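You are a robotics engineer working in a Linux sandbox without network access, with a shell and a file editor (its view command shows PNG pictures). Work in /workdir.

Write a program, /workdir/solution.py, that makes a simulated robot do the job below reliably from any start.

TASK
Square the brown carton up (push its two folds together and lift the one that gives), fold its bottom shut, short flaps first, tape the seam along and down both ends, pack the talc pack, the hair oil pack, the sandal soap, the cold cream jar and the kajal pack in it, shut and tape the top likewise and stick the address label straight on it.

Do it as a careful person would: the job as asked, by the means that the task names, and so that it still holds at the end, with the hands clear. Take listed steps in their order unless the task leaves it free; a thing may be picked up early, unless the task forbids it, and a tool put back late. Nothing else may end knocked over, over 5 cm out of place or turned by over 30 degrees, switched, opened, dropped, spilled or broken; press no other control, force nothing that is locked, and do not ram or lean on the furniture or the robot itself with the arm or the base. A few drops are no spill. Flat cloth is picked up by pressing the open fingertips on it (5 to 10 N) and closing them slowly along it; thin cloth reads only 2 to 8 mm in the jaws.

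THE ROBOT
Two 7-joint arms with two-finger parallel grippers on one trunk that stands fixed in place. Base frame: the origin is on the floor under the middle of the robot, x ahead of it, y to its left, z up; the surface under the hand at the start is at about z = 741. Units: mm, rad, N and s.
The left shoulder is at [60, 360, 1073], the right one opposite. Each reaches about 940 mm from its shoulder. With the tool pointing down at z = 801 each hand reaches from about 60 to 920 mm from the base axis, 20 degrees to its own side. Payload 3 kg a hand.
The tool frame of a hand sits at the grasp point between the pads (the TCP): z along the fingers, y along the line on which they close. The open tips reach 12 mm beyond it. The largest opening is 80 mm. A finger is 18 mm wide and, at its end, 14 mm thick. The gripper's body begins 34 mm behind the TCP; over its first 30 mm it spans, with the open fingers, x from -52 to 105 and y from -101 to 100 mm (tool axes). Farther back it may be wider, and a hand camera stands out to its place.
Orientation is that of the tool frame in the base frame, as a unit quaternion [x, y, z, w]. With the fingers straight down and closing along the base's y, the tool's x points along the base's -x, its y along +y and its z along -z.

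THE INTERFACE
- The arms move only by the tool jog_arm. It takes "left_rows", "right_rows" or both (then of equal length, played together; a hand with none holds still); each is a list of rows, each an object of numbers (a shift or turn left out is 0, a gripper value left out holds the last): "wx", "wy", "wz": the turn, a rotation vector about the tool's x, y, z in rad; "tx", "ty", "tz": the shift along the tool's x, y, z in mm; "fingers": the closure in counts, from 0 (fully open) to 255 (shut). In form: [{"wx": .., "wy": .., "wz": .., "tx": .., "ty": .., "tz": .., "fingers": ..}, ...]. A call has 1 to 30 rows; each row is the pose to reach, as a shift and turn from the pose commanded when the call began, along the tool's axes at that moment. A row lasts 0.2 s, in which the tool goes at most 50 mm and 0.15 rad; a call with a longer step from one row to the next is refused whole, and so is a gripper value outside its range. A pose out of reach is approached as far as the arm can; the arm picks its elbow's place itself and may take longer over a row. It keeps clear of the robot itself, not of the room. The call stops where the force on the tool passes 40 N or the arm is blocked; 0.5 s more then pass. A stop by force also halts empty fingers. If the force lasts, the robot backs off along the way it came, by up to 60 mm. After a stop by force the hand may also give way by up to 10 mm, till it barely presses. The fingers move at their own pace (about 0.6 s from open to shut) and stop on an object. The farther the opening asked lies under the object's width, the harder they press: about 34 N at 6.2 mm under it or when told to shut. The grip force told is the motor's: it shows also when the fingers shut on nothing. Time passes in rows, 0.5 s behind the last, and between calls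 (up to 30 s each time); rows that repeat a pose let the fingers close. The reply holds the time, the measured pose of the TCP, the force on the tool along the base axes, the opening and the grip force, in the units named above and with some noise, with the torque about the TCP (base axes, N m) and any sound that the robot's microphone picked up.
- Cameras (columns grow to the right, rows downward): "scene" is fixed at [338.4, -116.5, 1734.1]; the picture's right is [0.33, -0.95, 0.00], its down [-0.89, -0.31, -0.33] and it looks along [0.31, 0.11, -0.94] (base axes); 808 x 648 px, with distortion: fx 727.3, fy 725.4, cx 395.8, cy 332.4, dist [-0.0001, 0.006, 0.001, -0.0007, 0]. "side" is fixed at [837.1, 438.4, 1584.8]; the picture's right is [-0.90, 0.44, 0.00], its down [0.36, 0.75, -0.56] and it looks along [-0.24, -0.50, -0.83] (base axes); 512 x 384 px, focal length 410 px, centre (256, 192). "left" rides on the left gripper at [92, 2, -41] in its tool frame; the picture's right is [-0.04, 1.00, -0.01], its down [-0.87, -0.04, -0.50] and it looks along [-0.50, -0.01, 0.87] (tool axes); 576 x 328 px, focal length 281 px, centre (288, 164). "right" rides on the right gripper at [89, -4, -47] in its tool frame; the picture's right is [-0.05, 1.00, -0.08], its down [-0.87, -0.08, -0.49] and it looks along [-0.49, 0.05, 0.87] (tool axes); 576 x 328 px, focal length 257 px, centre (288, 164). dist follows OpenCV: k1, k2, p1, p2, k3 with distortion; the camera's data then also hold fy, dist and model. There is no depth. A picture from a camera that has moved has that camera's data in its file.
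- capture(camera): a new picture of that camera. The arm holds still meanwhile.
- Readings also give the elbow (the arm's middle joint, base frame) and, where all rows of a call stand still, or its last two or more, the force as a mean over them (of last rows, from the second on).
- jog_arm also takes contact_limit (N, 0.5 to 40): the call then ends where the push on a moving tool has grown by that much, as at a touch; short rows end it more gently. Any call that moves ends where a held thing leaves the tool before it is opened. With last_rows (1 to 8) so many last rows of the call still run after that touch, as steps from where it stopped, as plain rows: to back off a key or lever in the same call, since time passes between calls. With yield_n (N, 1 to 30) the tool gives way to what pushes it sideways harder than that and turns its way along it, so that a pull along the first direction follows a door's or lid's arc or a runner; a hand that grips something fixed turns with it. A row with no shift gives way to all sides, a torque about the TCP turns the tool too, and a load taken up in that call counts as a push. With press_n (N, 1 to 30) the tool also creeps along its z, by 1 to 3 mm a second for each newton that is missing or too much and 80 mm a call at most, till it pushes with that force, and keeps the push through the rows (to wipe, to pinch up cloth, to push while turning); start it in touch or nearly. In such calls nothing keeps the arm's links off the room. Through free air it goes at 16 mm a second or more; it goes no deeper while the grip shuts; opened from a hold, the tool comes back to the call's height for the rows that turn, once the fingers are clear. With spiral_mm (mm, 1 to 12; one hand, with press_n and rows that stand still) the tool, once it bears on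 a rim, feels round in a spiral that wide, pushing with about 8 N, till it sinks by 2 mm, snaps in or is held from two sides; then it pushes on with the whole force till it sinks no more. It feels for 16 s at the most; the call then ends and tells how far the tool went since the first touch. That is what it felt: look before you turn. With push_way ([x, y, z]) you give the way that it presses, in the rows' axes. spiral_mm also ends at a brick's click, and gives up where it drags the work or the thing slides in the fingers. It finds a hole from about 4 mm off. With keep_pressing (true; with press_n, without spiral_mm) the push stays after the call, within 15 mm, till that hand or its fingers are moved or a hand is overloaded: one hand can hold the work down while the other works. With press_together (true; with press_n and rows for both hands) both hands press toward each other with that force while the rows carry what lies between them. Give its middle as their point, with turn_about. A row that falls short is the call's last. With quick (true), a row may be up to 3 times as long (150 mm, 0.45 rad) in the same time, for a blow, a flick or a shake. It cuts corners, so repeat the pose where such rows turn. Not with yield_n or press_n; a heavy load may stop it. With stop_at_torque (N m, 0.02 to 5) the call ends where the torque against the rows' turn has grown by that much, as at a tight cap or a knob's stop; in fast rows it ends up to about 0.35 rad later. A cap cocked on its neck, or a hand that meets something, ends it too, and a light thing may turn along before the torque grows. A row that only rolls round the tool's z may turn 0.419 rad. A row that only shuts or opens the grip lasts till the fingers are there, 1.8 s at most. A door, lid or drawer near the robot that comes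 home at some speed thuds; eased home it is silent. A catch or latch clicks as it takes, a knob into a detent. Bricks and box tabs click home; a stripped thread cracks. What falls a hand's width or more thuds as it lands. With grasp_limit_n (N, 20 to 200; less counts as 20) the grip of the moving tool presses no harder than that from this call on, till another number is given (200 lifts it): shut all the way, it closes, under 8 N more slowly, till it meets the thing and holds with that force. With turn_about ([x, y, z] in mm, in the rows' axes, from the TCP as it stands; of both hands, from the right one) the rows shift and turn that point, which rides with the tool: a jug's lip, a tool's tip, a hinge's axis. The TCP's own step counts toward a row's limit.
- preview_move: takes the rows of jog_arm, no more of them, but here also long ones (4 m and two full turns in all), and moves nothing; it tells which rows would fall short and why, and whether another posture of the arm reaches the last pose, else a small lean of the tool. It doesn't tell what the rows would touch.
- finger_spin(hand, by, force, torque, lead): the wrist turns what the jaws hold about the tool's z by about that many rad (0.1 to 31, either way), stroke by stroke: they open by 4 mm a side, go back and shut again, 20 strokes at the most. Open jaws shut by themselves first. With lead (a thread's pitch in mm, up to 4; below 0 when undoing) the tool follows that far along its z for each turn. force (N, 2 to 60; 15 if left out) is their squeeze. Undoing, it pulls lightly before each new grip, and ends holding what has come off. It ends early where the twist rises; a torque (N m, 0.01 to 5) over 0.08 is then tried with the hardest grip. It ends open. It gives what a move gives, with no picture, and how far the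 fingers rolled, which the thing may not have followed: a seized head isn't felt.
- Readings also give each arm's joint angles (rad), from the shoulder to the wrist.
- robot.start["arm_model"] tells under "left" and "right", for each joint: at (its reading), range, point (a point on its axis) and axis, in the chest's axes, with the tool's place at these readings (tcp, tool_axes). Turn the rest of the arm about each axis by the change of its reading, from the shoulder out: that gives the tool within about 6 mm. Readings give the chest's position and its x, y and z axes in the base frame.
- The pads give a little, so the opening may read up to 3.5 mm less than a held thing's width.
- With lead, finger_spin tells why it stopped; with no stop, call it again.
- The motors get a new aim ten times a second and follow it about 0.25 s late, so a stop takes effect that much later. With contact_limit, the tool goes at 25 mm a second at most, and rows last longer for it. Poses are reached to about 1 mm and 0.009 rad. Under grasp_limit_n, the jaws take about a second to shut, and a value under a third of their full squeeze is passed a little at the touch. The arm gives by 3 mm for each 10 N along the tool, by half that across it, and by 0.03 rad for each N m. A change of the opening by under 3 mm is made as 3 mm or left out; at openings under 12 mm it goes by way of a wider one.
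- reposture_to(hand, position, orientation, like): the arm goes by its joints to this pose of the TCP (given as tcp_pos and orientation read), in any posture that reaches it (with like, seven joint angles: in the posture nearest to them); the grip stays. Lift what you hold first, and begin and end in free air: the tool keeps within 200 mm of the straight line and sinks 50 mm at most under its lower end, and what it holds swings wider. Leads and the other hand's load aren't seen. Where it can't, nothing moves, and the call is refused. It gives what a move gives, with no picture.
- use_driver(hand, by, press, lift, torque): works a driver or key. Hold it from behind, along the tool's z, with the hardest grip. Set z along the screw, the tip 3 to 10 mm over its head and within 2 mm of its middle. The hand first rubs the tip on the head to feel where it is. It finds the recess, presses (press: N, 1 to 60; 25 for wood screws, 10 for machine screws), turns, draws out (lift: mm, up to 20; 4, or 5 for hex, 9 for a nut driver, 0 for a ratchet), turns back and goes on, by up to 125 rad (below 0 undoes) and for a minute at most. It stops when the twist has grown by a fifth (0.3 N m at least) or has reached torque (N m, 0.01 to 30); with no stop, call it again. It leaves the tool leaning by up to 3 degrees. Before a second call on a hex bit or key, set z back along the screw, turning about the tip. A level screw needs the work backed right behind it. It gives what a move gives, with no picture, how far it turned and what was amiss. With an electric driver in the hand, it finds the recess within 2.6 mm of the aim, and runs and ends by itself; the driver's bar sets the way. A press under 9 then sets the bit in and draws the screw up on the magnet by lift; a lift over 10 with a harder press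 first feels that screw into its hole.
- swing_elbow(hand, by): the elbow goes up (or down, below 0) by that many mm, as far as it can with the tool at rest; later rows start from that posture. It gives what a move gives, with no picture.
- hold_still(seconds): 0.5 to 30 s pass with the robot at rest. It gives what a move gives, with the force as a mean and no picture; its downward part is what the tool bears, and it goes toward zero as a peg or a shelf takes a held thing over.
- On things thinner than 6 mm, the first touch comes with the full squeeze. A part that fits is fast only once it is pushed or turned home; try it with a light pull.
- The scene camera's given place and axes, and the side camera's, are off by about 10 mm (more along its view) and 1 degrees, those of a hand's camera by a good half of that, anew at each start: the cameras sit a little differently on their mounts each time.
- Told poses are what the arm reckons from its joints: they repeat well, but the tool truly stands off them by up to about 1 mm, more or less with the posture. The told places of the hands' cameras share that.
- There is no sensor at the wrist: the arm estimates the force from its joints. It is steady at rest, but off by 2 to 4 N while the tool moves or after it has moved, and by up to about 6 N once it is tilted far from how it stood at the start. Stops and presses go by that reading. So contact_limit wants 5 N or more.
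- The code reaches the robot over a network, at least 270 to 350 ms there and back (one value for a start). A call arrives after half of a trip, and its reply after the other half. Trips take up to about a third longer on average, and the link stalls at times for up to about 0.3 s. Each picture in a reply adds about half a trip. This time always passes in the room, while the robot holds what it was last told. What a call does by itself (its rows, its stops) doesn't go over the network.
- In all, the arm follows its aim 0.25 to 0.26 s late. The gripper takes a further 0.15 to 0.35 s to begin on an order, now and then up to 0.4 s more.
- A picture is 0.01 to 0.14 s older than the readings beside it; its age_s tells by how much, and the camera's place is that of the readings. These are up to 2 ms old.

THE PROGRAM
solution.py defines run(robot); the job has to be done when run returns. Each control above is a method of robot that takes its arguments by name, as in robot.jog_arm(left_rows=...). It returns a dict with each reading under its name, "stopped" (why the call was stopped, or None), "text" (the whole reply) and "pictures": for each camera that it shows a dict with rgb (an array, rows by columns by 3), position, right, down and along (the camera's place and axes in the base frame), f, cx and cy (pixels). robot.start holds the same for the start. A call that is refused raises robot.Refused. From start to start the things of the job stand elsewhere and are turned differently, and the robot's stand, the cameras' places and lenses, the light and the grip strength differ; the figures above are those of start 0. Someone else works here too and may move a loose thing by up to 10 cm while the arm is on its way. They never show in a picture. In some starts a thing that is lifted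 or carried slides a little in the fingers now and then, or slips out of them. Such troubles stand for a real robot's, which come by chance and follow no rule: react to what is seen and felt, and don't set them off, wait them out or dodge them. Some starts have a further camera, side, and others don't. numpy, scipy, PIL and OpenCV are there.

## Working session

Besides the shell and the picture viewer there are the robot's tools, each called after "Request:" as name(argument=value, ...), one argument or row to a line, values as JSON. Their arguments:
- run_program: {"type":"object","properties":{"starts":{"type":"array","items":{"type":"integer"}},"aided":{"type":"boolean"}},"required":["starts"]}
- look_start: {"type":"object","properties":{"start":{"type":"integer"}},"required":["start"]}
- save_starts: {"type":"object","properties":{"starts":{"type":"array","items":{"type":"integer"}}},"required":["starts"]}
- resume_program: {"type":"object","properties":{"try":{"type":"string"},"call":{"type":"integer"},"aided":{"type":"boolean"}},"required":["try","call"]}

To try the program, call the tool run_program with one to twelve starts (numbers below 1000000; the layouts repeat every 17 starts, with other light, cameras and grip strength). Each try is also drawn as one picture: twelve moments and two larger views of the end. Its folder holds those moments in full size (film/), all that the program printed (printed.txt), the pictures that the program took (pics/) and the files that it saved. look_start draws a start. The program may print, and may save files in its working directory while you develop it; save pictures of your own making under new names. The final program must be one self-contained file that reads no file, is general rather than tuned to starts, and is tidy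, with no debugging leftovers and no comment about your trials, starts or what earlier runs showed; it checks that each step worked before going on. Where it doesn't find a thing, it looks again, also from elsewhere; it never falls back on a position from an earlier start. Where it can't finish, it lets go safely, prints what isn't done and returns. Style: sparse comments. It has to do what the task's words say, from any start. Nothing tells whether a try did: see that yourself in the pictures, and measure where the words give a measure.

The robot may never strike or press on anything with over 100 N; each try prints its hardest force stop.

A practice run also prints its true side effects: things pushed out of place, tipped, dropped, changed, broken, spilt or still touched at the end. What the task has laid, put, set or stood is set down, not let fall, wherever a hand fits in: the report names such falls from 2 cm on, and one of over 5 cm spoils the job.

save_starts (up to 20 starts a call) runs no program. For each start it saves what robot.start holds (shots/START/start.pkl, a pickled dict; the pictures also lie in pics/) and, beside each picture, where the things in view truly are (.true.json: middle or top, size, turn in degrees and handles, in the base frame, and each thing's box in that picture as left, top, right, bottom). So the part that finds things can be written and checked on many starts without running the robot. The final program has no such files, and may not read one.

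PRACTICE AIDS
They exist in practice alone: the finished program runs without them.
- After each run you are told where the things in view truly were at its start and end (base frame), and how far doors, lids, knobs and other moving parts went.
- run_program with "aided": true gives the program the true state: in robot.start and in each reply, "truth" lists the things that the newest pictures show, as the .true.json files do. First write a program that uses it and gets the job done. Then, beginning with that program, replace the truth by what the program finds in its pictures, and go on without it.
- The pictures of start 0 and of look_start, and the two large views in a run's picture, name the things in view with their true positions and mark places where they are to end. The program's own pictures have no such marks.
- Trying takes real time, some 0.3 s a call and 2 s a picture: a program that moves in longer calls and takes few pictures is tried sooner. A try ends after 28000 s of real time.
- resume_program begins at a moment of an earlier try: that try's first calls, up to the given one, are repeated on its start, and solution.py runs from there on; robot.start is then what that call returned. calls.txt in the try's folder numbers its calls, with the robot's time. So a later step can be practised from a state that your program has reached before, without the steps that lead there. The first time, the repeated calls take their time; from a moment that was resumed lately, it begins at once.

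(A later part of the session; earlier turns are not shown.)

View /workdir/v/a.png

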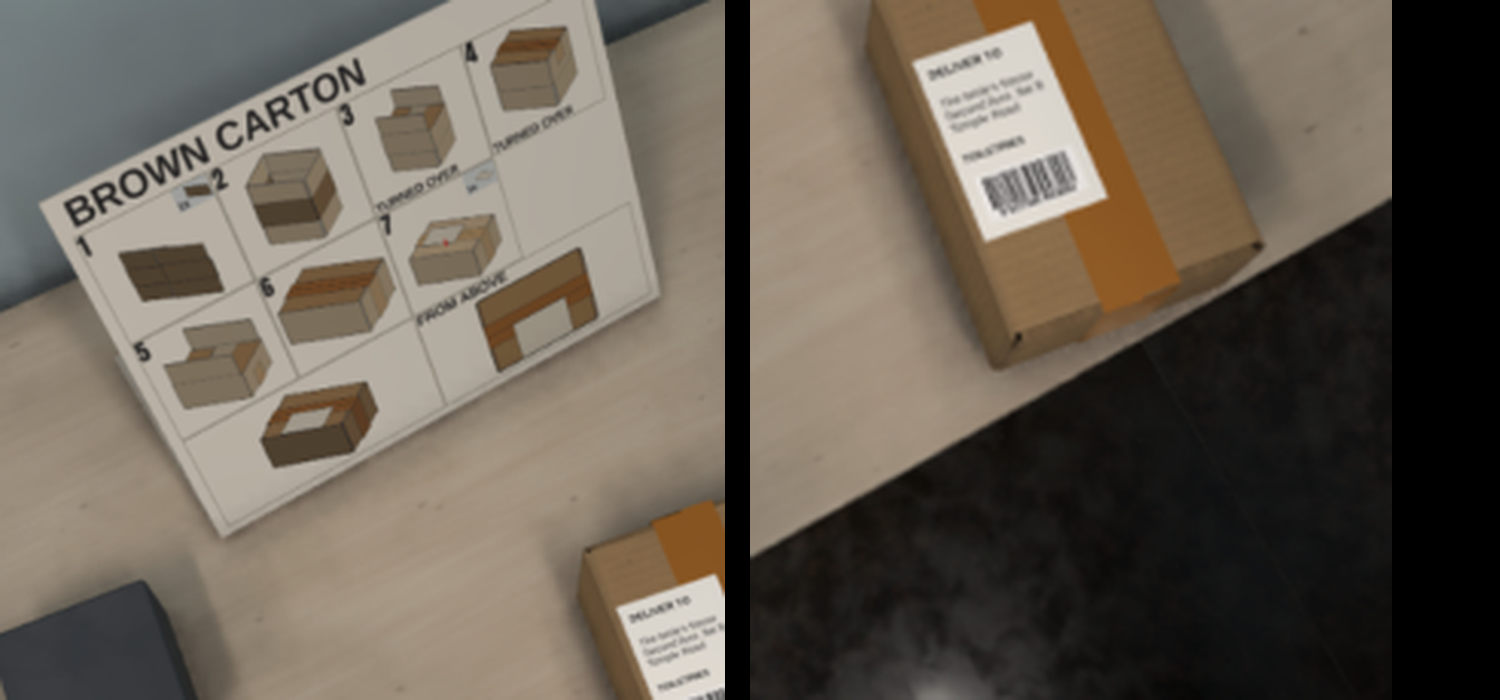

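Request:
run_program(
  starts=[402,403,405,406,407,413,414,416,417],
)

```text
start 402: the program ran to its end; ended at 1681 s after 746 calls; force stops 0; side effects: none; picture: runs/104_start402/film.png
truly, at the start (base frame, mm): brown carton middle [766.0, -186.0, 735.0], turned -102.0 degrees; talc pack middle [652.0, 193.0, 749.0], turned -105.0 degrees; brown carton inside top [724.0, -178.0, 812.0], turned -102.0 degrees; hair oil pack middle [638.0, 47.0, 752.0], turned -121.0 degrees; sandal soap middle [746.0, 90.0, 748.0], turned -70.0 degrees; cold cream jar middle [760.0, 238.0, 751.0], turned 52.0 degrees; kajal pack middle [826.0, 2.0, 744.0], turned -104.0 degrees; address label middle [865.0, 155.0, 809.0], turned -71.0 degrees; brown carton back bottom flap middle [650.0, -315.0, 745.0], turned to 0.0 degrees (shut 90.0, open 0.0); brown carton front bottom flap middle [681.0, -169.0, 735.0], turned to 0.0 degrees (shut 90.0, open 0.0); brown carton left bottom flap middle [692.0, -135.0, 742.0], turned to 0.0 degrees (shut 90.0, open 0.0); brown carton back wall middle [735.0, -333.0, 745.0], turned to 178.0 degrees (shut 90.0, open 0.0); brown carton left wall middle [773.0, -152.0, 742.0], turned to 2.0 degrees (shut 90.0, open 0.0); brown carton back top flap middle [819.0, -351.0, 745.0], turned to 0.0 degrees (shut 90.0, open 0.0); label feeder middle [890.0, 163.0, 771.0], turned -71.0 degrees; brown carton front top flap middle [850.0, -204.0, 735.0], turned to 0.0 degrees (shut 90.0, open 0.0)
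truly, at the end (base frame, mm): brown carton middle [654.0, -164.0, 784.0], turned -9.0 degrees; talc pack middle [712.0, -252.0, 757.0], turned -100.0 degrees; brown carton inside top [642.0, -240.0, 742.0], turned -9.0 degrees; hair oil pack middle [570.0, -220.0, 760.0], turned -100.0 degrees; sandal soap middle [638.0, -234.0, 751.0], turned -100.0 degrees; cold cream jar middle [636.0, -229.0, 783.0], turned 109.0 degrees; kajal pack middle [699.0, -251.0, 782.0], turned 80.0 degrees; address label middle [650.0, -209.0, 834.0], turned -99.0 degrees; brown carton back top flap middle [638.0, -278.0, 832.0], turned to 90.1 degrees (shut 90.0, open 0.0); brown carton left top flap middle [570.0, -228.0, 828.0], turned to 89.9 degrees (shut 90.0, open 0.0); brown carton back wall middle [632.0, -316.0, 784.0], turned to 91.0 degrees (shut 90.0, open 0.0); brown carton left wall middle [532.0, -223.0, 784.0], turned to 89.0 degrees (shut 90.0, open 0.0); red tape gun middle [703.0, -613.0, 763.0], turned -55.0 degrees
truly, parts that move: brown carton back bottom flap turns from 90 (shut) to 0 (open) degrees: 0 at the start, 0 to 90.3 on the way, 90 at the end; brown carton front bottom flap turns from 90 (shut) to 0 (open) degrees: 0 at the start, 0 to 90.3 on the way, 90 at the end; brown carton left bottom flap turns from 90 (shut) to 0 (open) degrees: 0 at the start, 0 to 99.3 on the way, 89.7 at the end; brown carton back wall turns from 90 (shut) to 0 (open) degrees: 178 at the start, 48 to 178 on the way, 91 at the end; brown carton left wall turns from 90 (shut) to 0 (open) degrees: 2 at the start, 2 to 132 on the way, 89 at the end; brown carton back top flap turns from 90 (shut) to 0 (open) degrees: 0 at the start, -44.3 to 90.3 on the way, 90.1 at the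 end; brown carton front top flap turns from 90 (shut) to 0 (open) degrees: 0 at the start, -34.7 to 90.3 on the way, 90.2 at the end; brown carton left top flap turns from 90 (shut) to 0 (open) degrees: 0 at the start, -33.6 to 100.7 on the way, 89.9 at the end
Trying to pack the talc pack: the left hand has missed its hold.
The parcel is packed, taped and labelled.

start 403: the program ran to its end; ended at 1623 s after 725 calls; force stops 0; side effects: none; picture: runs/104_start403/film.png
truly, at the start (base frame, mm): brown carton middle [722.0, -106.0, 745.0], turned -95.0 degrees; talc pack middle [668.0, 250.0, 758.0], turned -72.0 degrees; brown carton inside top [680.0, -102.0, 822.0], turned -95.0 degrees; hair oil pack middle [639.0, 86.0, 761.0], turned 152.0 degrees; sandal soap middle [910.0, 117.0, 757.0], turned 172.0 degrees; cold cream jar middle [918.0, 341.0, 761.0], turned -66.0 degrees; kajal pack middle [754.0, 139.0, 753.0], turned 89.0 degrees; address label middle [867.0, 222.0, 819.0], turned -87.0 degrees; brown carton back bottom flap middle [623.0, -248.0, 755.0], turned to 0.0 degrees (shut 90.0, open 0.0); brown carton front bottom flap middle [636.0, -98.0, 745.0], turned to 0.0 degrees (shut 90.0, open 0.0); brown carton right bottom flap middle [623.0, -283.0, 748.0], turned to -0.0 degrees (shut 90.0, open 0.0); brown carton left bottom flap middle [643.0, -64.0, 752.0], turned to 0.0 degrees (shut 90.0, open 0.0); brown carton back wall middle [709.0, -256.0, 755.0], turned to 178.0 degrees (shut 90.0, open 0.0); brown carton left wall middle [725.0, -71.0, 752.0], turned to 2.0 degrees (shut 90.0, open 0.0); brown carton back top flap middle [795.0, -263.0, 755.0], turned to 0.0 degrees (shut 90.0, open 0.0);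 brown carton front top flap middle [808.0, -114.0, 745.0], turned to 0.0 degrees (shut 90.0, open 0.0)
truly, at the end (base frame, mm): brown carton middle [653.0, -165.0, 794.0], turned -9.0 degrees; talc pack middle [712.0, -252.0, 765.0], turned -100.0 degrees; brown carton inside top [642.0, -241.0, 752.0], turned -9.0 degrees; hair oil pack middle [573.0, -221.0, 768.0], turned -101.0 degrees; sandal soap middle [637.0, -232.0, 760.0], turned -99.0 degrees; cold cream jar middle [633.0, -239.0, 790.0], turned -68.0 degrees; kajal pack middle [700.0, -248.0, 789.0], turned 79.0 degrees; address label middle [648.0, -210.0, 844.0], turned -98.0 degrees; brown carton back top flap middle [637.0, -279.0, 842.0], turned to 90.2 degrees (shut 90.0, open 0.0); brown carton left top flap middle [569.0, -229.0, 838.0], turned to 89.9 degrees (shut 90.0, open 0.0); brown carton back wall middle [631.0, -317.0, 794.0], turned to 90.4 degrees (shut 90.0, open 0.0); brown carton left wall middle [532.0, -224.0, 794.0], turned to 89.6 degrees (shut 90.0, open 0.0)
truly, parts that move: brown carton back bottom flap turns from 90 (shut) to 0 (open) degrees: 0 at the start, 0 to 90.3 on the way, 90 at the end; brown carton front bottom flap turns from 90 (shut) to 0 (open) degrees: 0 at the start, 0 to 90.3 on the way, 90 at the end; brown carton right bottom flap turns from 90 (shut) to 0 (open) degrees: -0 at the start, -0 to 103.5 on the way, 89.7 at the end; brown carton left bottom flap turns from 90 (shut) to 0 (open) degrees: 0 at the start, 0 to 101.6 on the way, 89.7 at the end; brown carton back wall turns from 90 (shut) to 0 (open) degrees: 178 at the start, 47.9 to 178 on the way, 90.4 at the end; brown carton left wall turns from 90 (shut) to 0 (open) degrees: 2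 at the start, 2 to 132.1 on the way, 89.6 at the end; brown carton back top flap turns from 90 (shut) to 0 (open) degrees: 0 at the start, -43.9 to 90.3 on the way, 90.2 at the end; brown carton front top flap turns from 90 (shut) to 0 (open) degrees: 0 at the start, -35.3 to 90.3 on the way, 90.2 at the end
The parcel is packed, taped and labelled.

start 405: the program ran to its end; ended at 1699 s after 737 calls; force stops 0; side effects: none; picture: runs/104_start405/film.png
truly, at the start (base frame, mm): brown carton middle [717.0, -241.0, 734.0], turned -99.0 degrees; talc pack middle [871.0, -22.0, 749.0], turned 4.0 degrees; brown carton inside top [675.0, -234.0, 811.0], turned -99.0 degrees; hair oil pack middle [681.0, -21.0, 752.0], turned 75.0 degrees; sandal soap middle [763.0, -19.0, 747.0], turned -100.0 degrees; cold cream jar middle [623.0, 105.0, 750.0], turned -47.0 degrees; kajal pack middle [699.0, 149.0, 743.0], turned 87.0 degrees; address label middle [790.0, 111.0, 808.0], turned -88.0 degrees; label feeder middle [816.0, 112.0, 770.0], turned -88.0 degrees; brown carton back bottom flap middle [608.0, -374.0, 743.0], turned to 0.0 degrees (shut 90.0, open 0.0); brown carton right bottom flap middle [606.0, -410.0, 737.0], turned to -0.0 degrees (shut 90.0, open 0.0); brown carton front bottom flap middle [632.0, -227.0, 734.0], turned to 0.0 degrees (shut 90.0, open 0.0); brown carton left bottom flap middle [641.0, -193.0, 741.0], turned to 0.0 degrees (shut 90.0, open 0.0); brown carton back wall middle [693.0, -388.0, 743.0], turned to 178.0 degrees (shut 90.0, open 0.0); brown carton right wall middle [687.0, -423.0, 737.0], turned to 2.0 degrees (shut 90.0, open 0.0); brown carton left wall middle [723.0, -206.0, 741.0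], turned to 2.0 degrees (shut 90.0, open 0.0)
truly, at the end (base frame, mm): brown carton middle [657.0, -163.0, 782.0], turned -9.0 degrees; talc pack middle [719.0, -252.0, 756.0], turned 78.0 degrees; brown carton inside top [645.0, -239.0, 740.0], turned -9.0 degrees; hair oil pack middle [575.0, -219.0, 759.0], turned 77.0 degrees; sandal soap middle [640.0, -230.0, 750.0], turned 80.0 degrees; kajal pack middle [714.0, -251.0, 782.0], turned 71.0 degrees; address label middle [647.0, -209.0, 832.0], turned -99.0 degrees; brown carton back top flap middle [639.0, -277.0, 830.0], turned to 90.2 degrees (shut 90.0, open 0.0); brown carton left top flap middle [572.0, -227.0, 827.0], turned to 89.9 degrees (shut 90.0, open 0.0); brown carton back wall middle [633.0, -315.0, 782.0], turned to 90.3 degrees (shut 90.0, open 0.0); brown carton left wall middle [535.0, -222.0, 782.0], turned to 89.7 degrees (shut 90.0, open 0.0)
truly, parts that move: brown carton back bottom flap turns from 90 (shut) to 0 (open) degrees: 0 at the start, 0 to 90.3 on the way, 90 at the end; brown carton right bottom flap turns from 90 (shut) to 0 (open) degrees: -0 at the start, -0 to 101.6 on the way, 89.7 at the end; brown carton front bottom flap turns from 90 (shut) to 0 (open) degrees: 0 at the start, 0 to 90.3 on the way, 90 at the end; brown carton left bottom flap turns from 90 (shut) to 0 (open) degrees: 0 at the start, 0 to 97 on the way, 89.7 at the end; brown carton back wall turns from 90 (shut) to 0 (open) degrees: 178 at the start, 47.9 to 178 on the way, 90.3 at the end; brown carton right wall turns from 90 (shut) to 0 (open) degrees: 2 at the start, 2 to 132.1 on the way, 89.7 at the end; brown carton left wall turns from 90 (shut) to 0 (open) degrees: 2 at the start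, 2 to 132.1 on the way, 89.7 at the end; brown carton left top flap turns from 90 (shut) to 0 (open) degrees: 0 at the start, -33.1 to 100 on the way, 89.9 at the end
The parcel is packed, taped and labelled.

start 406: the program ran to its end; ended at 1556 s after 700 calls; force stops 0; side effects: none; picture: runs/104_start406/film.png
truly, at the start (base frame, mm): brown carton middle [790.0, -258.0, 749.0], turned -116.0 degrees; talc pack middle [838.0, -14.0, 762.0], turned -93.0 degrees; brown carton inside top [752.0, -240.0, 826.0], turned -116.0 degrees; hair oil pack middle [698.0, -21.0, 765.0], turned 0.0 degrees; sandal soap middle [735.0, 184.0, 760.0], turned 83.0 degrees; cold cream jar middle [642.0, 89.0, 765.0], turned 98.0 degrees; kajal pack middle [659.0, -151.0, 757.0], turned 79.0 degrees; address label middle [865.0, 118.0, 822.0], turned -98.0 degrees; brown carton back bottom flap middle [647.0, -356.0, 758.0], turned to 0.0 degrees (shut 90.0, open 0.0); brown carton right bottom flap middle [635.0, -389.0, 751.0], turned to -0.0 degrees (shut 90.0, open 0.0); brown carton front bottom flap middle [713.0, -221.0, 749.0], turned to 0.0 degrees (shut 90.0, open 0.0); brown carton left bottom flap middle [731.0, -191.0, 755.0], turned to 0.0 degrees (shut 90.0, open 0.0); brown carton back wall middle [725.0, -393.0, 758.0], turned to 178.0 degrees (shut 90.0, open 0.0); brown carton left wall middle [806.0, -227.0, 755.0], turned to 2.0 degrees (shut 90.0, open 0.0); brown carton back top flap middle [803.0, -431.0, 758.0], turned to 0.0 degrees (shut 90.0, open 0.0); label feeder middle [890.0, 114.0, 785.0], turned -98.0 degrees
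truly, at the end (base frame, mm): brown carton middle [654.0, -163.0, 797.0], turned -9.0 degrees; talc pack middle [715.0, -255.0, 769.0], turned 81.0 degrees; brown carton inside top [642.0, -239.0, 755.0], turned -9.0 degrees; hair oil pack middle [573.0, -223.0, 772.0], turned 80.0 degrees; sandal soap middle [640.0, -233.0, 764.0], turned 80.0 degrees; cold cream jar middle [637.0, -226.0, 795.0], turned 174.0 degrees; kajal pack middle [703.0, -246.0, 793.0], turned -100.0 degrees; address label middle [651.0, -207.0, 847.0], turned -99.0 degrees; brown carton back top flap middle [638.0, -278.0, 845.0], turned to 90.2 degrees (shut 90.0, open 0.0); brown carton left top flap middle [570.0, -227.0, 841.0], turned to 89.9 degrees (shut 90.0, open 0.0); brown carton back wall middle [632.0, -315.0, 797.0], turned to 91.0 degrees (shut 90.0, open 0.0); brown carton left wall middle [533.0, -222.0, 797.0], turned to 89.0 degrees (shut 90.0, open 0.0)
truly, parts that move: brown carton back bottom flap turns from 90 (shut) to 0 (open) degrees: 0 at the start, 0 to 90.3 on the way, 90 at the end; brown carton right bottom flap turns from 90 (shut) to 0 (open) degrees: -0 at the start, -0 to 103.6 on the way, 89.7 at the end; brown carton front bottom flap turns from 90 (shut) to 0 (open) degrees: 0 at the start, 0 to 90.3 on the way, 90 at the end; brown carton left bottom flap turns from 90 (shut) to 0 (open) degrees: 0 at the start, 0 to 101.3 on the way, 89.7 at the end; brown carton back wall turns from 90 (shut) to 0 (open) degrees: 178 at the start, 47.8 to 178 on the way, 91 at the end; brown carton left wall turns from 90 (shut) to 0 (open) degrees: 2 at the start, 2 to 132.2 on the way, 89 at the end; brown carton back top flap turns from 90 (shut) to 0 (open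) degrees: 0 at the start, -43.6 to 90.3 on the way, 90.2 at the end; brown carton left top flap turns from 90 (shut) to 0 (open) degrees: 0 at the start, -34 to 101 on the way, 89.9 at the end
The parcel is packed, taped and labelled.

start 407: the program ran to its end; ended at 1268 s after 554 calls; force stops 0; side effects: none; picture: runs/104_start407/film.png
truly, at the start (base frame, mm): brown carton middle [713.0, -111.0, 741.0], turned -94.0 degrees; talc pack middle [845.0, 101.0, 754.0], turned 51.0 degrees; brown carton inside top [671.0, -108.0, 818.0], turned -94.0 degrees; hair oil pack middle [723.0, 94.0, 757.0], turned -94.0 degrees; sandal soap middle [644.0, 115.0, 752.0], turned -86.0 degrees; cold cream jar middle [572.0, 238.0, 757.0], turned 158.0 degrees; kajal pack middle [550.0, 136.0, 749.0], turned -165.0 degrees; address label middle [755.0, 240.0, 815.0], turned -73.0 degrees; label feeder middle [780.0, 247.0, 777.0], turned -73.0 degrees; brown carton back bottom flap middle [616.0, -254.0, 750.0], turned to 0.0 degrees (shut 90.0, open 0.0); brown carton front bottom flap middle [627.0, -105.0, 741.0], turned to 0.0 degrees (shut 90.0, open 0.0); brown carton left bottom flap middle [634.0, -70.0, 748.0], turned to 0.0 degrees (shut 90.0, open 0.0); brown carton right bottom flap middle [617.0, -289.0, 744.0], turned to -0.0 degrees (shut 90.0, open 0.0); brown carton back wall middle [702.0, -261.0, 750.0], turned to 178.0 degrees (shut 90.0, open 0.0); brown carton left wall middle [716.0, -76.0, 748.0], turned to 2.0 degrees (shut 90.0, open 0.0); brown carton right wall middle [699.0, -296.0, 744.0], turned to 2.0 degrees (shut 90.0, open 0.0)
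truly, at the end (base frame, mm): brown carton middle [693.0, -219.0, 789.0], turned -39.0 degrees; talc pack middle [703.0, -321.0, 761.0], turned 49.0 degrees; brown carton inside top [644.0, -279.0, 747.0], turned -39.0 degrees; hair oil pack middle [597.0, -228.0, 764.0], turned -130.0 degrees; sandal soap middle [646.0, -270.0, 756.0], turned -130.0 degrees; cold cream jar middle [646.0, -267.0, 787.0], turned 167.0 degrees; kajal pack middle [696.0, -313.0, 785.0], turned -131.0 degrees; address label middle [755.0, 240.0, 815.0], turned -73.0 degrees; brown carton back top flap middle [615.0, -316.0, 862.0], turned to 50.0 degrees (shut 90.0, open 0.0); brown carton back wall middle [596.0, -339.0, 789.0], turned to 90.1 degrees (shut 90.0, open 0.0); brown carton left top flap middle [587.0, -233.0, 836.0], turned to 87.0 degrees (shut 90.0, open 0.0); brown carton right top flap middle [702.0, -325.0, 836.0], turned to 87.0 degrees (shut 90.0, open 0.0); brown carton front top flap middle [674.0, -242.0, 862.0], turned to 49.8 degrees (shut 90.0, open 0.0); brown carton back bottom flap middle [620.0, -309.0, 741.0], turned to 90.0 degrees (shut 90.0, open 0.0); brown carton left wall middle [557.0, -209.0, 789.0], turned to 89.9 degrees (shut 90.0, open 0.0); brown carton right wall middle [731.0, -349.0, 789.0], turned to 89.9 degrees (shut 90.0, open 0.0)
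truly, parts that move: brown carton back bottom flap turns from 90 (shut) to 0 (open) degrees: 0 at the start, 0 to 90.3 on the way, 90 at the end; brown carton front bottom flap turns from 90 (shut) to 0 (open) degrees: 0 at the start, 0 to 90.3 on the way, 90 at the end; brown carton left bottom flap turns from 90 (shut) to 0 (open) degrees: 0 at the start, 0 to 102 on the way, 89.7 at the end; brown carton right bottom flap turns from 90 (shut) to 0 (open) degrees: -0 at the start, -0 to 101.6 on the way, 89.7 at the end; brown carton back wall turns from 90 (shut) to 0 (open) degrees: 178 at the start, 47.6 to 178 on the way, 90.1 at the end; brown carton left wall turns from 90 (shut) to 0 (open) degrees: 2 at the start, 2 to 101.2 on the way, 89.9 at the end; brown carton right wall turns from 90 (shut) to 0 (open) degrees: 2 at the start, 2 to 132.4 on the way, 89.9 at the end; brown carton left top flap turns from 90 (shut) to 0 (open) degrees: 0 at the start, -34.4 to 101.6 on the way, 87 at the end
Trying to pack the talc pack: what the right hand held has slipped out.
Trying to tape the top: what the right hand held has slipped out.
Trying to tape the top: the right hand can't reach [ 843. -429.  769.].
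Trying to tape the top: the right hand can't reach [ 843. -430.  769.].
Trying to tape the top: the right hand can't reach [ 843. -430.  769.].
Not done: tape the top; stick the label on; press the label down; put the tape gun back.

start 413: the program ran to its end; ended at 1658 s after 745 calls; force stops 0; side effects: none; picture: runs/104_start413/film.png
truly, at the start (base frame, mm): brown carton middle [691.0, -49.0, 737.0], turned -92.0 degrees; talc pack middle [832.0, 181.0, 750.0], turned 18.0 degrees; brown carton inside top [649.0, -48.0, 814.0], turned -92.0 degrees; hair oil pack middle [704.0, 165.0, 753.0], turned -66.0 degrees; sandal soap middle [546.0, 186.0, 749.0], turned -97.0 degrees; cold cream jar middle [554.0, 363.0, 751.0], turned -12.0 degrees; kajal pack middle [608.0, 247.0, 745.0], turned 86.0 degrees; address label middle [777.0, 316.0, 810.0], turned -80.0 degrees; brown carton back bottom flap middle [601.0, -196.0, 746.0], turned to 0.0 degrees (shut 90.0, open 0.0); brown carton back wall middle [687.0, -199.0, 746.0], turned to 178.0 degrees (shut 90.0, open 0.0); brown carton front bottom flap middle [605.0, -47.0, 737.0], turned to 0.0 degrees (shut 90.0, open 0.0); brown carton left bottom flap middle [610.0, -12.0, 743.0], turned to 0.0 degrees (shut 90.0, open 0.0); brown carton left wall middle [692.0, -14.0, 743.0], turned to 2.0 degrees (shut 90.0, open 0.0); brown carton back top flap middle [773.0, -202.0, 746.0], turned to 0.0 degrees (shut 90.0, open 0.0); brown carton front top flap middle [778.0, -52.0, 737.0], turned to 0.0 degrees (shut 90.0, open 0.0); brown carton left top flap middle [775.0, -16.0, 743.0], turned to 0.0 degrees (shut 90.0, open 0.0)
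truly, at the end (base frame, mm): brown carton middle [655.0, -138.0, 785.0], turned -9.0 degrees; talc pack middle [713.0, -222.0, 757.0], turned 80.0 degrees; brown carton inside top [643.0, -214.0, 743.0], turned -9.0 degrees; hair oil pack middle [574.0, -192.0, 760.0], turned -101.0 degrees; sandal soap middle [637.0, -205.0, 752.0], turned 80.0 degrees; cold cream jar middle [635.0, -202.0, 781.0], turned 7.0 degrees; kajal pack middle [700.0, -220.0, 782.0], turned 79.0 degrees; address label middle [649.0, -184.0, 835.0], turned -99.0 degrees; brown carton back top flap middle [637.0, -253.0, 833.0], turned to 90.2 degrees (shut 90.0, open 0.0); brown carton back wall middle [631.0, -290.0, 785.0], turned to 90.1 degrees (shut 90.0, open 0.0); brown carton left top flap middle [570.0, -203.0, 829.0], turned to 89.9 degrees (shut 90.0, open 0.0); brown carton left wall middle [532.0, -197.0, 785.0], turned to 89.9 degrees (shut 90.0, open 0.0)
truly, parts that move: brown carton back bottom flap turns from 90 (shut) to 0 (open) degrees: 0 at the start, 0 to 90.3 on the way, 90 at the end; brown carton back wall turns from 90 (shut) to 0 (open) degrees: 178 at the start, 47.7 to 178 on the way, 90.1 at the end; brown carton front bottom flap turns from 90 (shut) to 0 (open) degrees: 0 at the start, 0 to 90.3 on the way, 90 at the end; brown carton left bottom flap turns from 90 (shut) to 0 (open) degrees: 0 at the start, 0 to 101.7 on the way, 89.7 at the end; brown carton left wall turns from 90 (shut) to 0 (open) degrees: 2 at the start, 2 to 132.3 on the way, 89.9 at the end; brown carton back top flap turns from 90 (shut) to 0 (open) degrees: 0 at the start, -44 to 90.3 on the way, 90.2 at the end; brown carton front top flap turns from 90 (shut) to 0 (open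) degrees: 0 at the start, -35.2 to 90.3 on the way, 90.2 at the end; brown carton left top flap turns from 90 (shut) to 0 (open) degrees: 0 at the start, -34.2 to 102 on the way, 89.9 at the end
Trying to pack the sandal soap: the right hand has missed its hold.
The parcel is packed, taped and labelled.

start 414: the program ran to its end; ended at 702 s after 312 calls; force stops 0; side effects: none; picture: runs/104_start414/film.png
truly, at the start (base frame, mm): brown carton middle [712.0, -253.0, 750.0], turned -102.0 degrees; talc pack middle [635.0, -51.0, 763.0], turned 162.0 degrees; brown carton inside top [671.0, -244.0, 826.0], turned -102.0 degrees; hair oil pack middle [575.0, 127.0, 766.0], turned 88.0 degrees; sandal soap middle [745.0, 47.0, 761.0], turned -21.0 degrees; cold cream jar middle [652.0, 172.0, 766.0], turned -170.0 degrees; kajal pack middle [853.0, -47.0, 758.0], turned 43.0 degrees; address label middle [857.0, 103.0, 823.0], turned -79.0 degrees; brown carton back bottom flap middle [597.0, -382.0, 759.0], turned to 0.0 degrees (shut 90.0, open 0.0); brown carton right bottom flap middle [594.0, -417.0, 752.0], turned to -0.0 degrees (shut 90.0, open 0.0); brown carton front bottom flap middle [628.0, -235.0, 750.0], turned to 0.0 degrees (shut 90.0, open 0.0); brown carton left bottom flap middle [639.0, -202.0, 756.0], turned to 0.0 degrees (shut 90.0, open 0.0); brown carton back wall middle [682.0, -400.0, 759.0], turned to 178.0 degrees (shut 90.0, open 0.0); brown carton right wall middle [675.0, -434.0, 752.0], turned to 2.0 degrees (shut 90.0, open 0.0); label feeder middle [883.0, 108.0, 785.0], turned -79.0 degrees; brown carton left wall middle [719.0, -218.0, 756.0], turned to 2.0 degrees (shut 90.0, open 0.0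)
truly, at the end (base frame, mm): brown carton middle [597.0, -341.0, 872.0], turned -39.0 degrees; talc pack middle [600.0, 260.0, 763.0], turned -155.0 degrees; brown carton inside top [645.0, -281.0, 914.0], turned -39.0 degrees; hair oil pack middle [575.0, 127.0, 766.0], turned 88.0 degrees; sandal soap middle [745.0, 47.0, 761.0], turned -21.0 degrees; cold cream jar middle [652.0, 172.0, 766.0], turned -170.0 degrees; kajal pack middle [640.0, 0.0, 758.0], turned 0.0 degrees; address label middle [857.0, 103.0, 823.0], turned -79.0 degrees; brown carton front bottom flap middle [621.0, -311.0, 920.0], turned to 89.7 degrees (shut 90.0, open 0.0); brown carton left bottom flap middle [588.0, -235.0, 916.0], turned to 89.7 degrees (shut 90.0, open 0.0); brown carton right bottom flap middle [703.0, -327.0, 916.0], turned to 89.7 degrees (shut 90.0, open 0.0); brown carton front top flap middle [597.0, -340.0, 785.0], turned to 0.7 degrees (shut 90.0, open 0.0); brown carton back bottom flap middle [670.0, -251.0, 920.0], turned to 89.6 degrees (shut 90.0, open 0.0); brown carton left wall middle [558.0, -211.0, 872.0], turned to 89.9 degrees (shut 90.0, open 0.0); brown carton right wall middle [732.0, -351.0, 872.0], turned to 89.9 degrees (shut 90.0, open 0.0); brown carton left top flap middle [558.0, -211.0, 789.0], turned to 0.0 degrees (shut 90.0, open 0.0)
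truly, parts that move: brown carton back bottom flap turns from 90 (shut) to 0 (open) degrees: 0 at the start, 0 to 90.3 on the way, 89.6 at the end; brown carton right bottom flap turns from 90 (shut) to 0 (open) degrees: -0 at the start, -0 to 103.2 on the way, 89.7 at the end; brown carton front bottom flap turns from 90 (shut) to 0 (open) degrees: 0 at the start, 0 to 90.3 on the way, 89.7 at the end; brown carton left bottom flap turns from 90 (shut) to 0 (open) degrees: 0 at the start, 0 to 100.4 on the way, 89.7 at the end; brown carton back wall turns from 90 (shut) to 0 (open) degrees: 178 at the start, 47.8 to 178 on the way, 90.1 at the end; brown carton right wall turns from 90 (shut) to 0 (open) degrees: 2 at the start, 2 to 132.2 on the way, 89.9 at the end; brown carton left wall turns from 90 (shut) to 0 (open) degrees: 2 at the start, 2 to 101.9 on the way, 89.9 at the end; brown carton left top flap turns from 90 (shut) to 0 (open) degrees: 0 at the start, 0 to 0 on the way, 0 at the end
Trying to tape the bottom: what the right hand held has slipped out.
Trying to tape the bottom: the tape gun isn't seen.
Trying to tape the bottom: the tape gun isn't seen.
Trying to tape the bottom: the tape gun isn't seen.
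Not done: tape the bottom; turn the carton over; spread the long flaps; turn the carton round; spread the short flaps; pack the talc pack; pack the hair oil pack; pack the sandal soap; pack the cold cream jar; pack the kajal pack; raise the long flaps; fold the top shut; tape the top; stick the label on; press the label down; put the tape gun back.

start 416: the program ran to its end; ended at 1503 s after 677 calls; force stops 0; side effects: none; picture: runs/104_start416/film.png
truly, at the start (base frame, mm): brown carton middle [700.0, -268.0, 750.0], turned -95.0 degrees; talc pack middle [660.0, 11.0, 762.0], turned -129.0 degrees; brown carton inside top [658.0, -264.0, 827.0], turned -95.0 degrees; hair oil pack middle [567.0, -2.0, 765.0], turned 84.0 degrees; sandal soap middle [558.0, 145.0, 761.0], turned -151.0 degrees; cold cream jar middle [703.0, 192.0, 767.0], turned -105.0 degrees; kajal pack middle [803.0, -15.0, 758.0], turned 118.0 degrees; address label middle [795.0, 130.0, 823.0], turned -86.0 degrees; brown carton left bottom flap middle [621.0, -225.0, 756.0], turned to 0.0 degrees (shut 90.0, open 0.0); brown carton front bottom flap middle [614.0, -260.0, 750.0], turned to 0.0 degrees (shut 90.0, open 0.0); label feeder middle [821.0, 132.0, 786.0], turned -86.0 degrees; brown carton back bottom flap middle [601.0, -409.0, 759.0], turned to 0.0 degrees (shut 90.0, open 0.0); brown carton left wall middle [703.0, -233.0, 756.0], turned to 2.0 degrees (shut 90.0, open 0.0); brown carton back wall middle [687.0, -417.0, 759.0], turned to 178.0 degrees (shut 90.0, open 0.0); brown carton left top flap middle [785.0, -240.0, 756.0], turned to 0.0 degrees (shut 90.0, open 0.0); brown carton front top flap middle [786.0, -275.0, 750.0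], turned to 0.0 degrees (shut 90.0, open 0.0)
truly, at the end (base frame, mm): brown carton middle [654.0, -163.0, 798.0], turned -8.0 degrees; talc pack middle [713.0, -254.0, 770.0], turned -101.0 degrees; brown carton inside top [642.0, -239.0, 756.0], turned -8.0 degrees; hair oil pack middle [577.0, -218.0, 772.0], turned 80.0 degrees; sandal soap middle [639.0, -228.0, 765.0], turned -100.0 degrees; cold cream jar middle [638.0, -230.0, 796.0], turned -46.0 degrees; kajal pack middle [699.0, -250.0, 793.0], turned -101.0 degrees; address label middle [649.0, -207.0, 849.0], turned -98.0 degrees; brown carton back top flap middle [637.0, -278.0, 846.0], turned to 90.2 degrees (shut 90.0, open 0.0); brown carton left top flap middle [570.0, -229.0, 842.0], turned to 89.9 degrees (shut 90.0, open 0.0); brown carton back wall middle [631.0, -316.0, 798.0], turned to 90.2 degrees (shut 90.0, open 0.0); brown carton left wall middle [532.0, -223.0, 798.0], turned to 89.8 degrees (shut 90.0, open 0.0)
truly, parts that move: brown carton left bottom flap turns from 90 (shut) to 0 (open) degrees: 0 at the start, 0 to 104.1 on the way, 89.7 at the end; brown carton front bottom flap turns from 90 (shut) to 0 (open) degrees: 0 at the start, 0 to 90.3 on the way, 90 at the end; brown carton back bottom flap turns from 90 (shut) to 0 (open) degrees: 0 at the start, 0 to 90.3 on the way, 90 at the end; brown carton left wall turns from 90 (shut) to 0 (open) degrees: 2 at the start, 2 to 131.9 on the way, 89.8 at the end; brown carton back wall turns from 90 (shut) to 0 (open) degrees: 178 at the start, 48.1 to 178 on the way, 90.2 at the end; brown carton left top flap turns from 90 (shut) to 0 (open) degrees: 0 at the start, -34.6 to 103.5 on the way, 89.9 at the end; brown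 carton front top flap turns from 90 (shut) to 0 (open) degrees: 0 at the start, -35.4 to 90.3 on the way, 90.2 at the end; brown carton back top flap turns from 90 (shut) to 0 (open) degrees: 0 at the start, -44.3 to 90.3 on the way, 90.2 at the end
The parcel is packed, taped and labelled.

start 417: the program ran to its end; ended at 1754 s after 791 calls; force stops 0; side effects: none; picture: runs/104_start417/film.png
truly, at the start (base frame, mm): brown carton middle [776.0, -249.0, 747.0], turned -113.0 degrees; talc pack middle [752.0, 20.0, 760.0], turned 51.0 degrees; brown carton inside top [737.0, -232.0, 824.0], turned -113.0 degrees; hair oil pack middle [631.0, 12.0, 763.0], turned 12.0 degrees; sandal soap middle [868.0, -15.0, 758.0], turned -178.0 degrees; cold cream jar middle [755.0, -89.0, 763.0], turned 119.0 degrees; kajal pack middle [729.0, 224.0, 755.0], turned 92.0 degrees; address label middle [868.0, 95.0, 820.0], turned -69.0 degrees; label feeder middle [892.0, 104.0, 783.0], turned -69.0 degrees; brown carton back bottom flap middle [638.0, -354.0, 756.0], turned to 0.0 degrees (shut 90.0, open 0.0); brown carton back wall middle [718.0, -387.0, 756.0], turned to 178.0 degrees (shut 90.0, open 0.0); brown carton front bottom flap middle [696.0, -215.0, 747.0], turned to 0.0 degrees (shut 90.0, open 0.0); brown carton left bottom flap middle [713.0, -184.0, 754.0], turned to 0.0 degrees (shut 90.0, open 0.0); brown carton left wall middle [789.0, -216.0, 754.0], turned to 2.0 degrees (shut 90.0, open 0.0); brown carton back top flap middle [797.0, -420.0, 756.0], turned to 0.0 degrees (shut 90.0, open 0.0)
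truly, at the end (base frame, mm): brown carton middle [652.0, -162.0, 795.0], turned -9.0 degrees; talc pack middle [711.0, -247.0, 767.0], turned 80.0 degrees; brown carton inside top [641.0, -238.0, 753.0], turned -9.0 degrees; hair oil pack middle [571.0, -214.0, 770.0], turned 80.0 degrees; sandal soap middle [636.0, -228.0, 762.0], turned -99.0 degrees; cold cream jar middle [634.0, -224.0, 793.0], turned 158.0 degrees; kajal pack middle [698.0, -245.0, 791.0], turned 79.0 degrees; address label middle [646.0, -208.0, 845.0], turned -98.0 degrees; brown carton back top flap middle [635.0, -276.0, 843.0], turned to 90.2 degrees (shut 90.0, open 0.0); brown carton left top flap middle [568.0, -227.0, 840.0], turned to 89.9 degrees (shut 90.0, open 0.0); brown carton back wall middle [629.0, -314.0, 795.0], turned to 90.2 degrees (shut 90.0, open 0.0); brown carton left wall middle [530.0, -222.0, 795.0], turned to 89.8 degrees (shut 90.0, open 0.0)
truly, parts that move: brown carton back bottom flap turns from 90 (shut) to 0 (open) degrees: 0 at the start, 0 to 90.3 on the way, 90 at the end; brown carton back wall turns from 90 (shut) to 0 (open) degrees: 178 at the start, 48.1 to 178 on the way, 90.2 at the end; brown carton front bottom flap turns from 90 (shut) to 0 (open) degrees: 0 at the start, 0 to 90.3 on the way, 90 at the end; brown carton left bottom flap turns from 90 (shut) to 0 (open) degrees: 0 at the start, 0 to 103.9 on the way, 89.7 at the end; brown carton left wall turns from 90 (shut) to 0 (open) degrees: 2 at the start, 2 to 131.9 on the way, 89.8 at the end; brown carton back top flap turns from 90 (shut) to 0 (open) degrees: 0 at the start, -44.8 to 90.3 on the way, 90.2 at the end; brown carton left top flap turns from 90 (shut) to 0 (open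) degrees: 0 at the start, -34.8 to 102.1 on the way, 89.9 at the end; brown carton front top flap turns from 90 (shut) to 0 (open) degrees: 0 at the start, -35.9 to 90.3 on the way, 90.2 at the end
Trying to tape the bottom: what the right hand held has slipped out.
Trying to pack the talc pack: the right hand has missed its hold.
Trying to pack the kajal pack: what the right hand held has slipped out.
The parcel is packed, taped and labelled.
```

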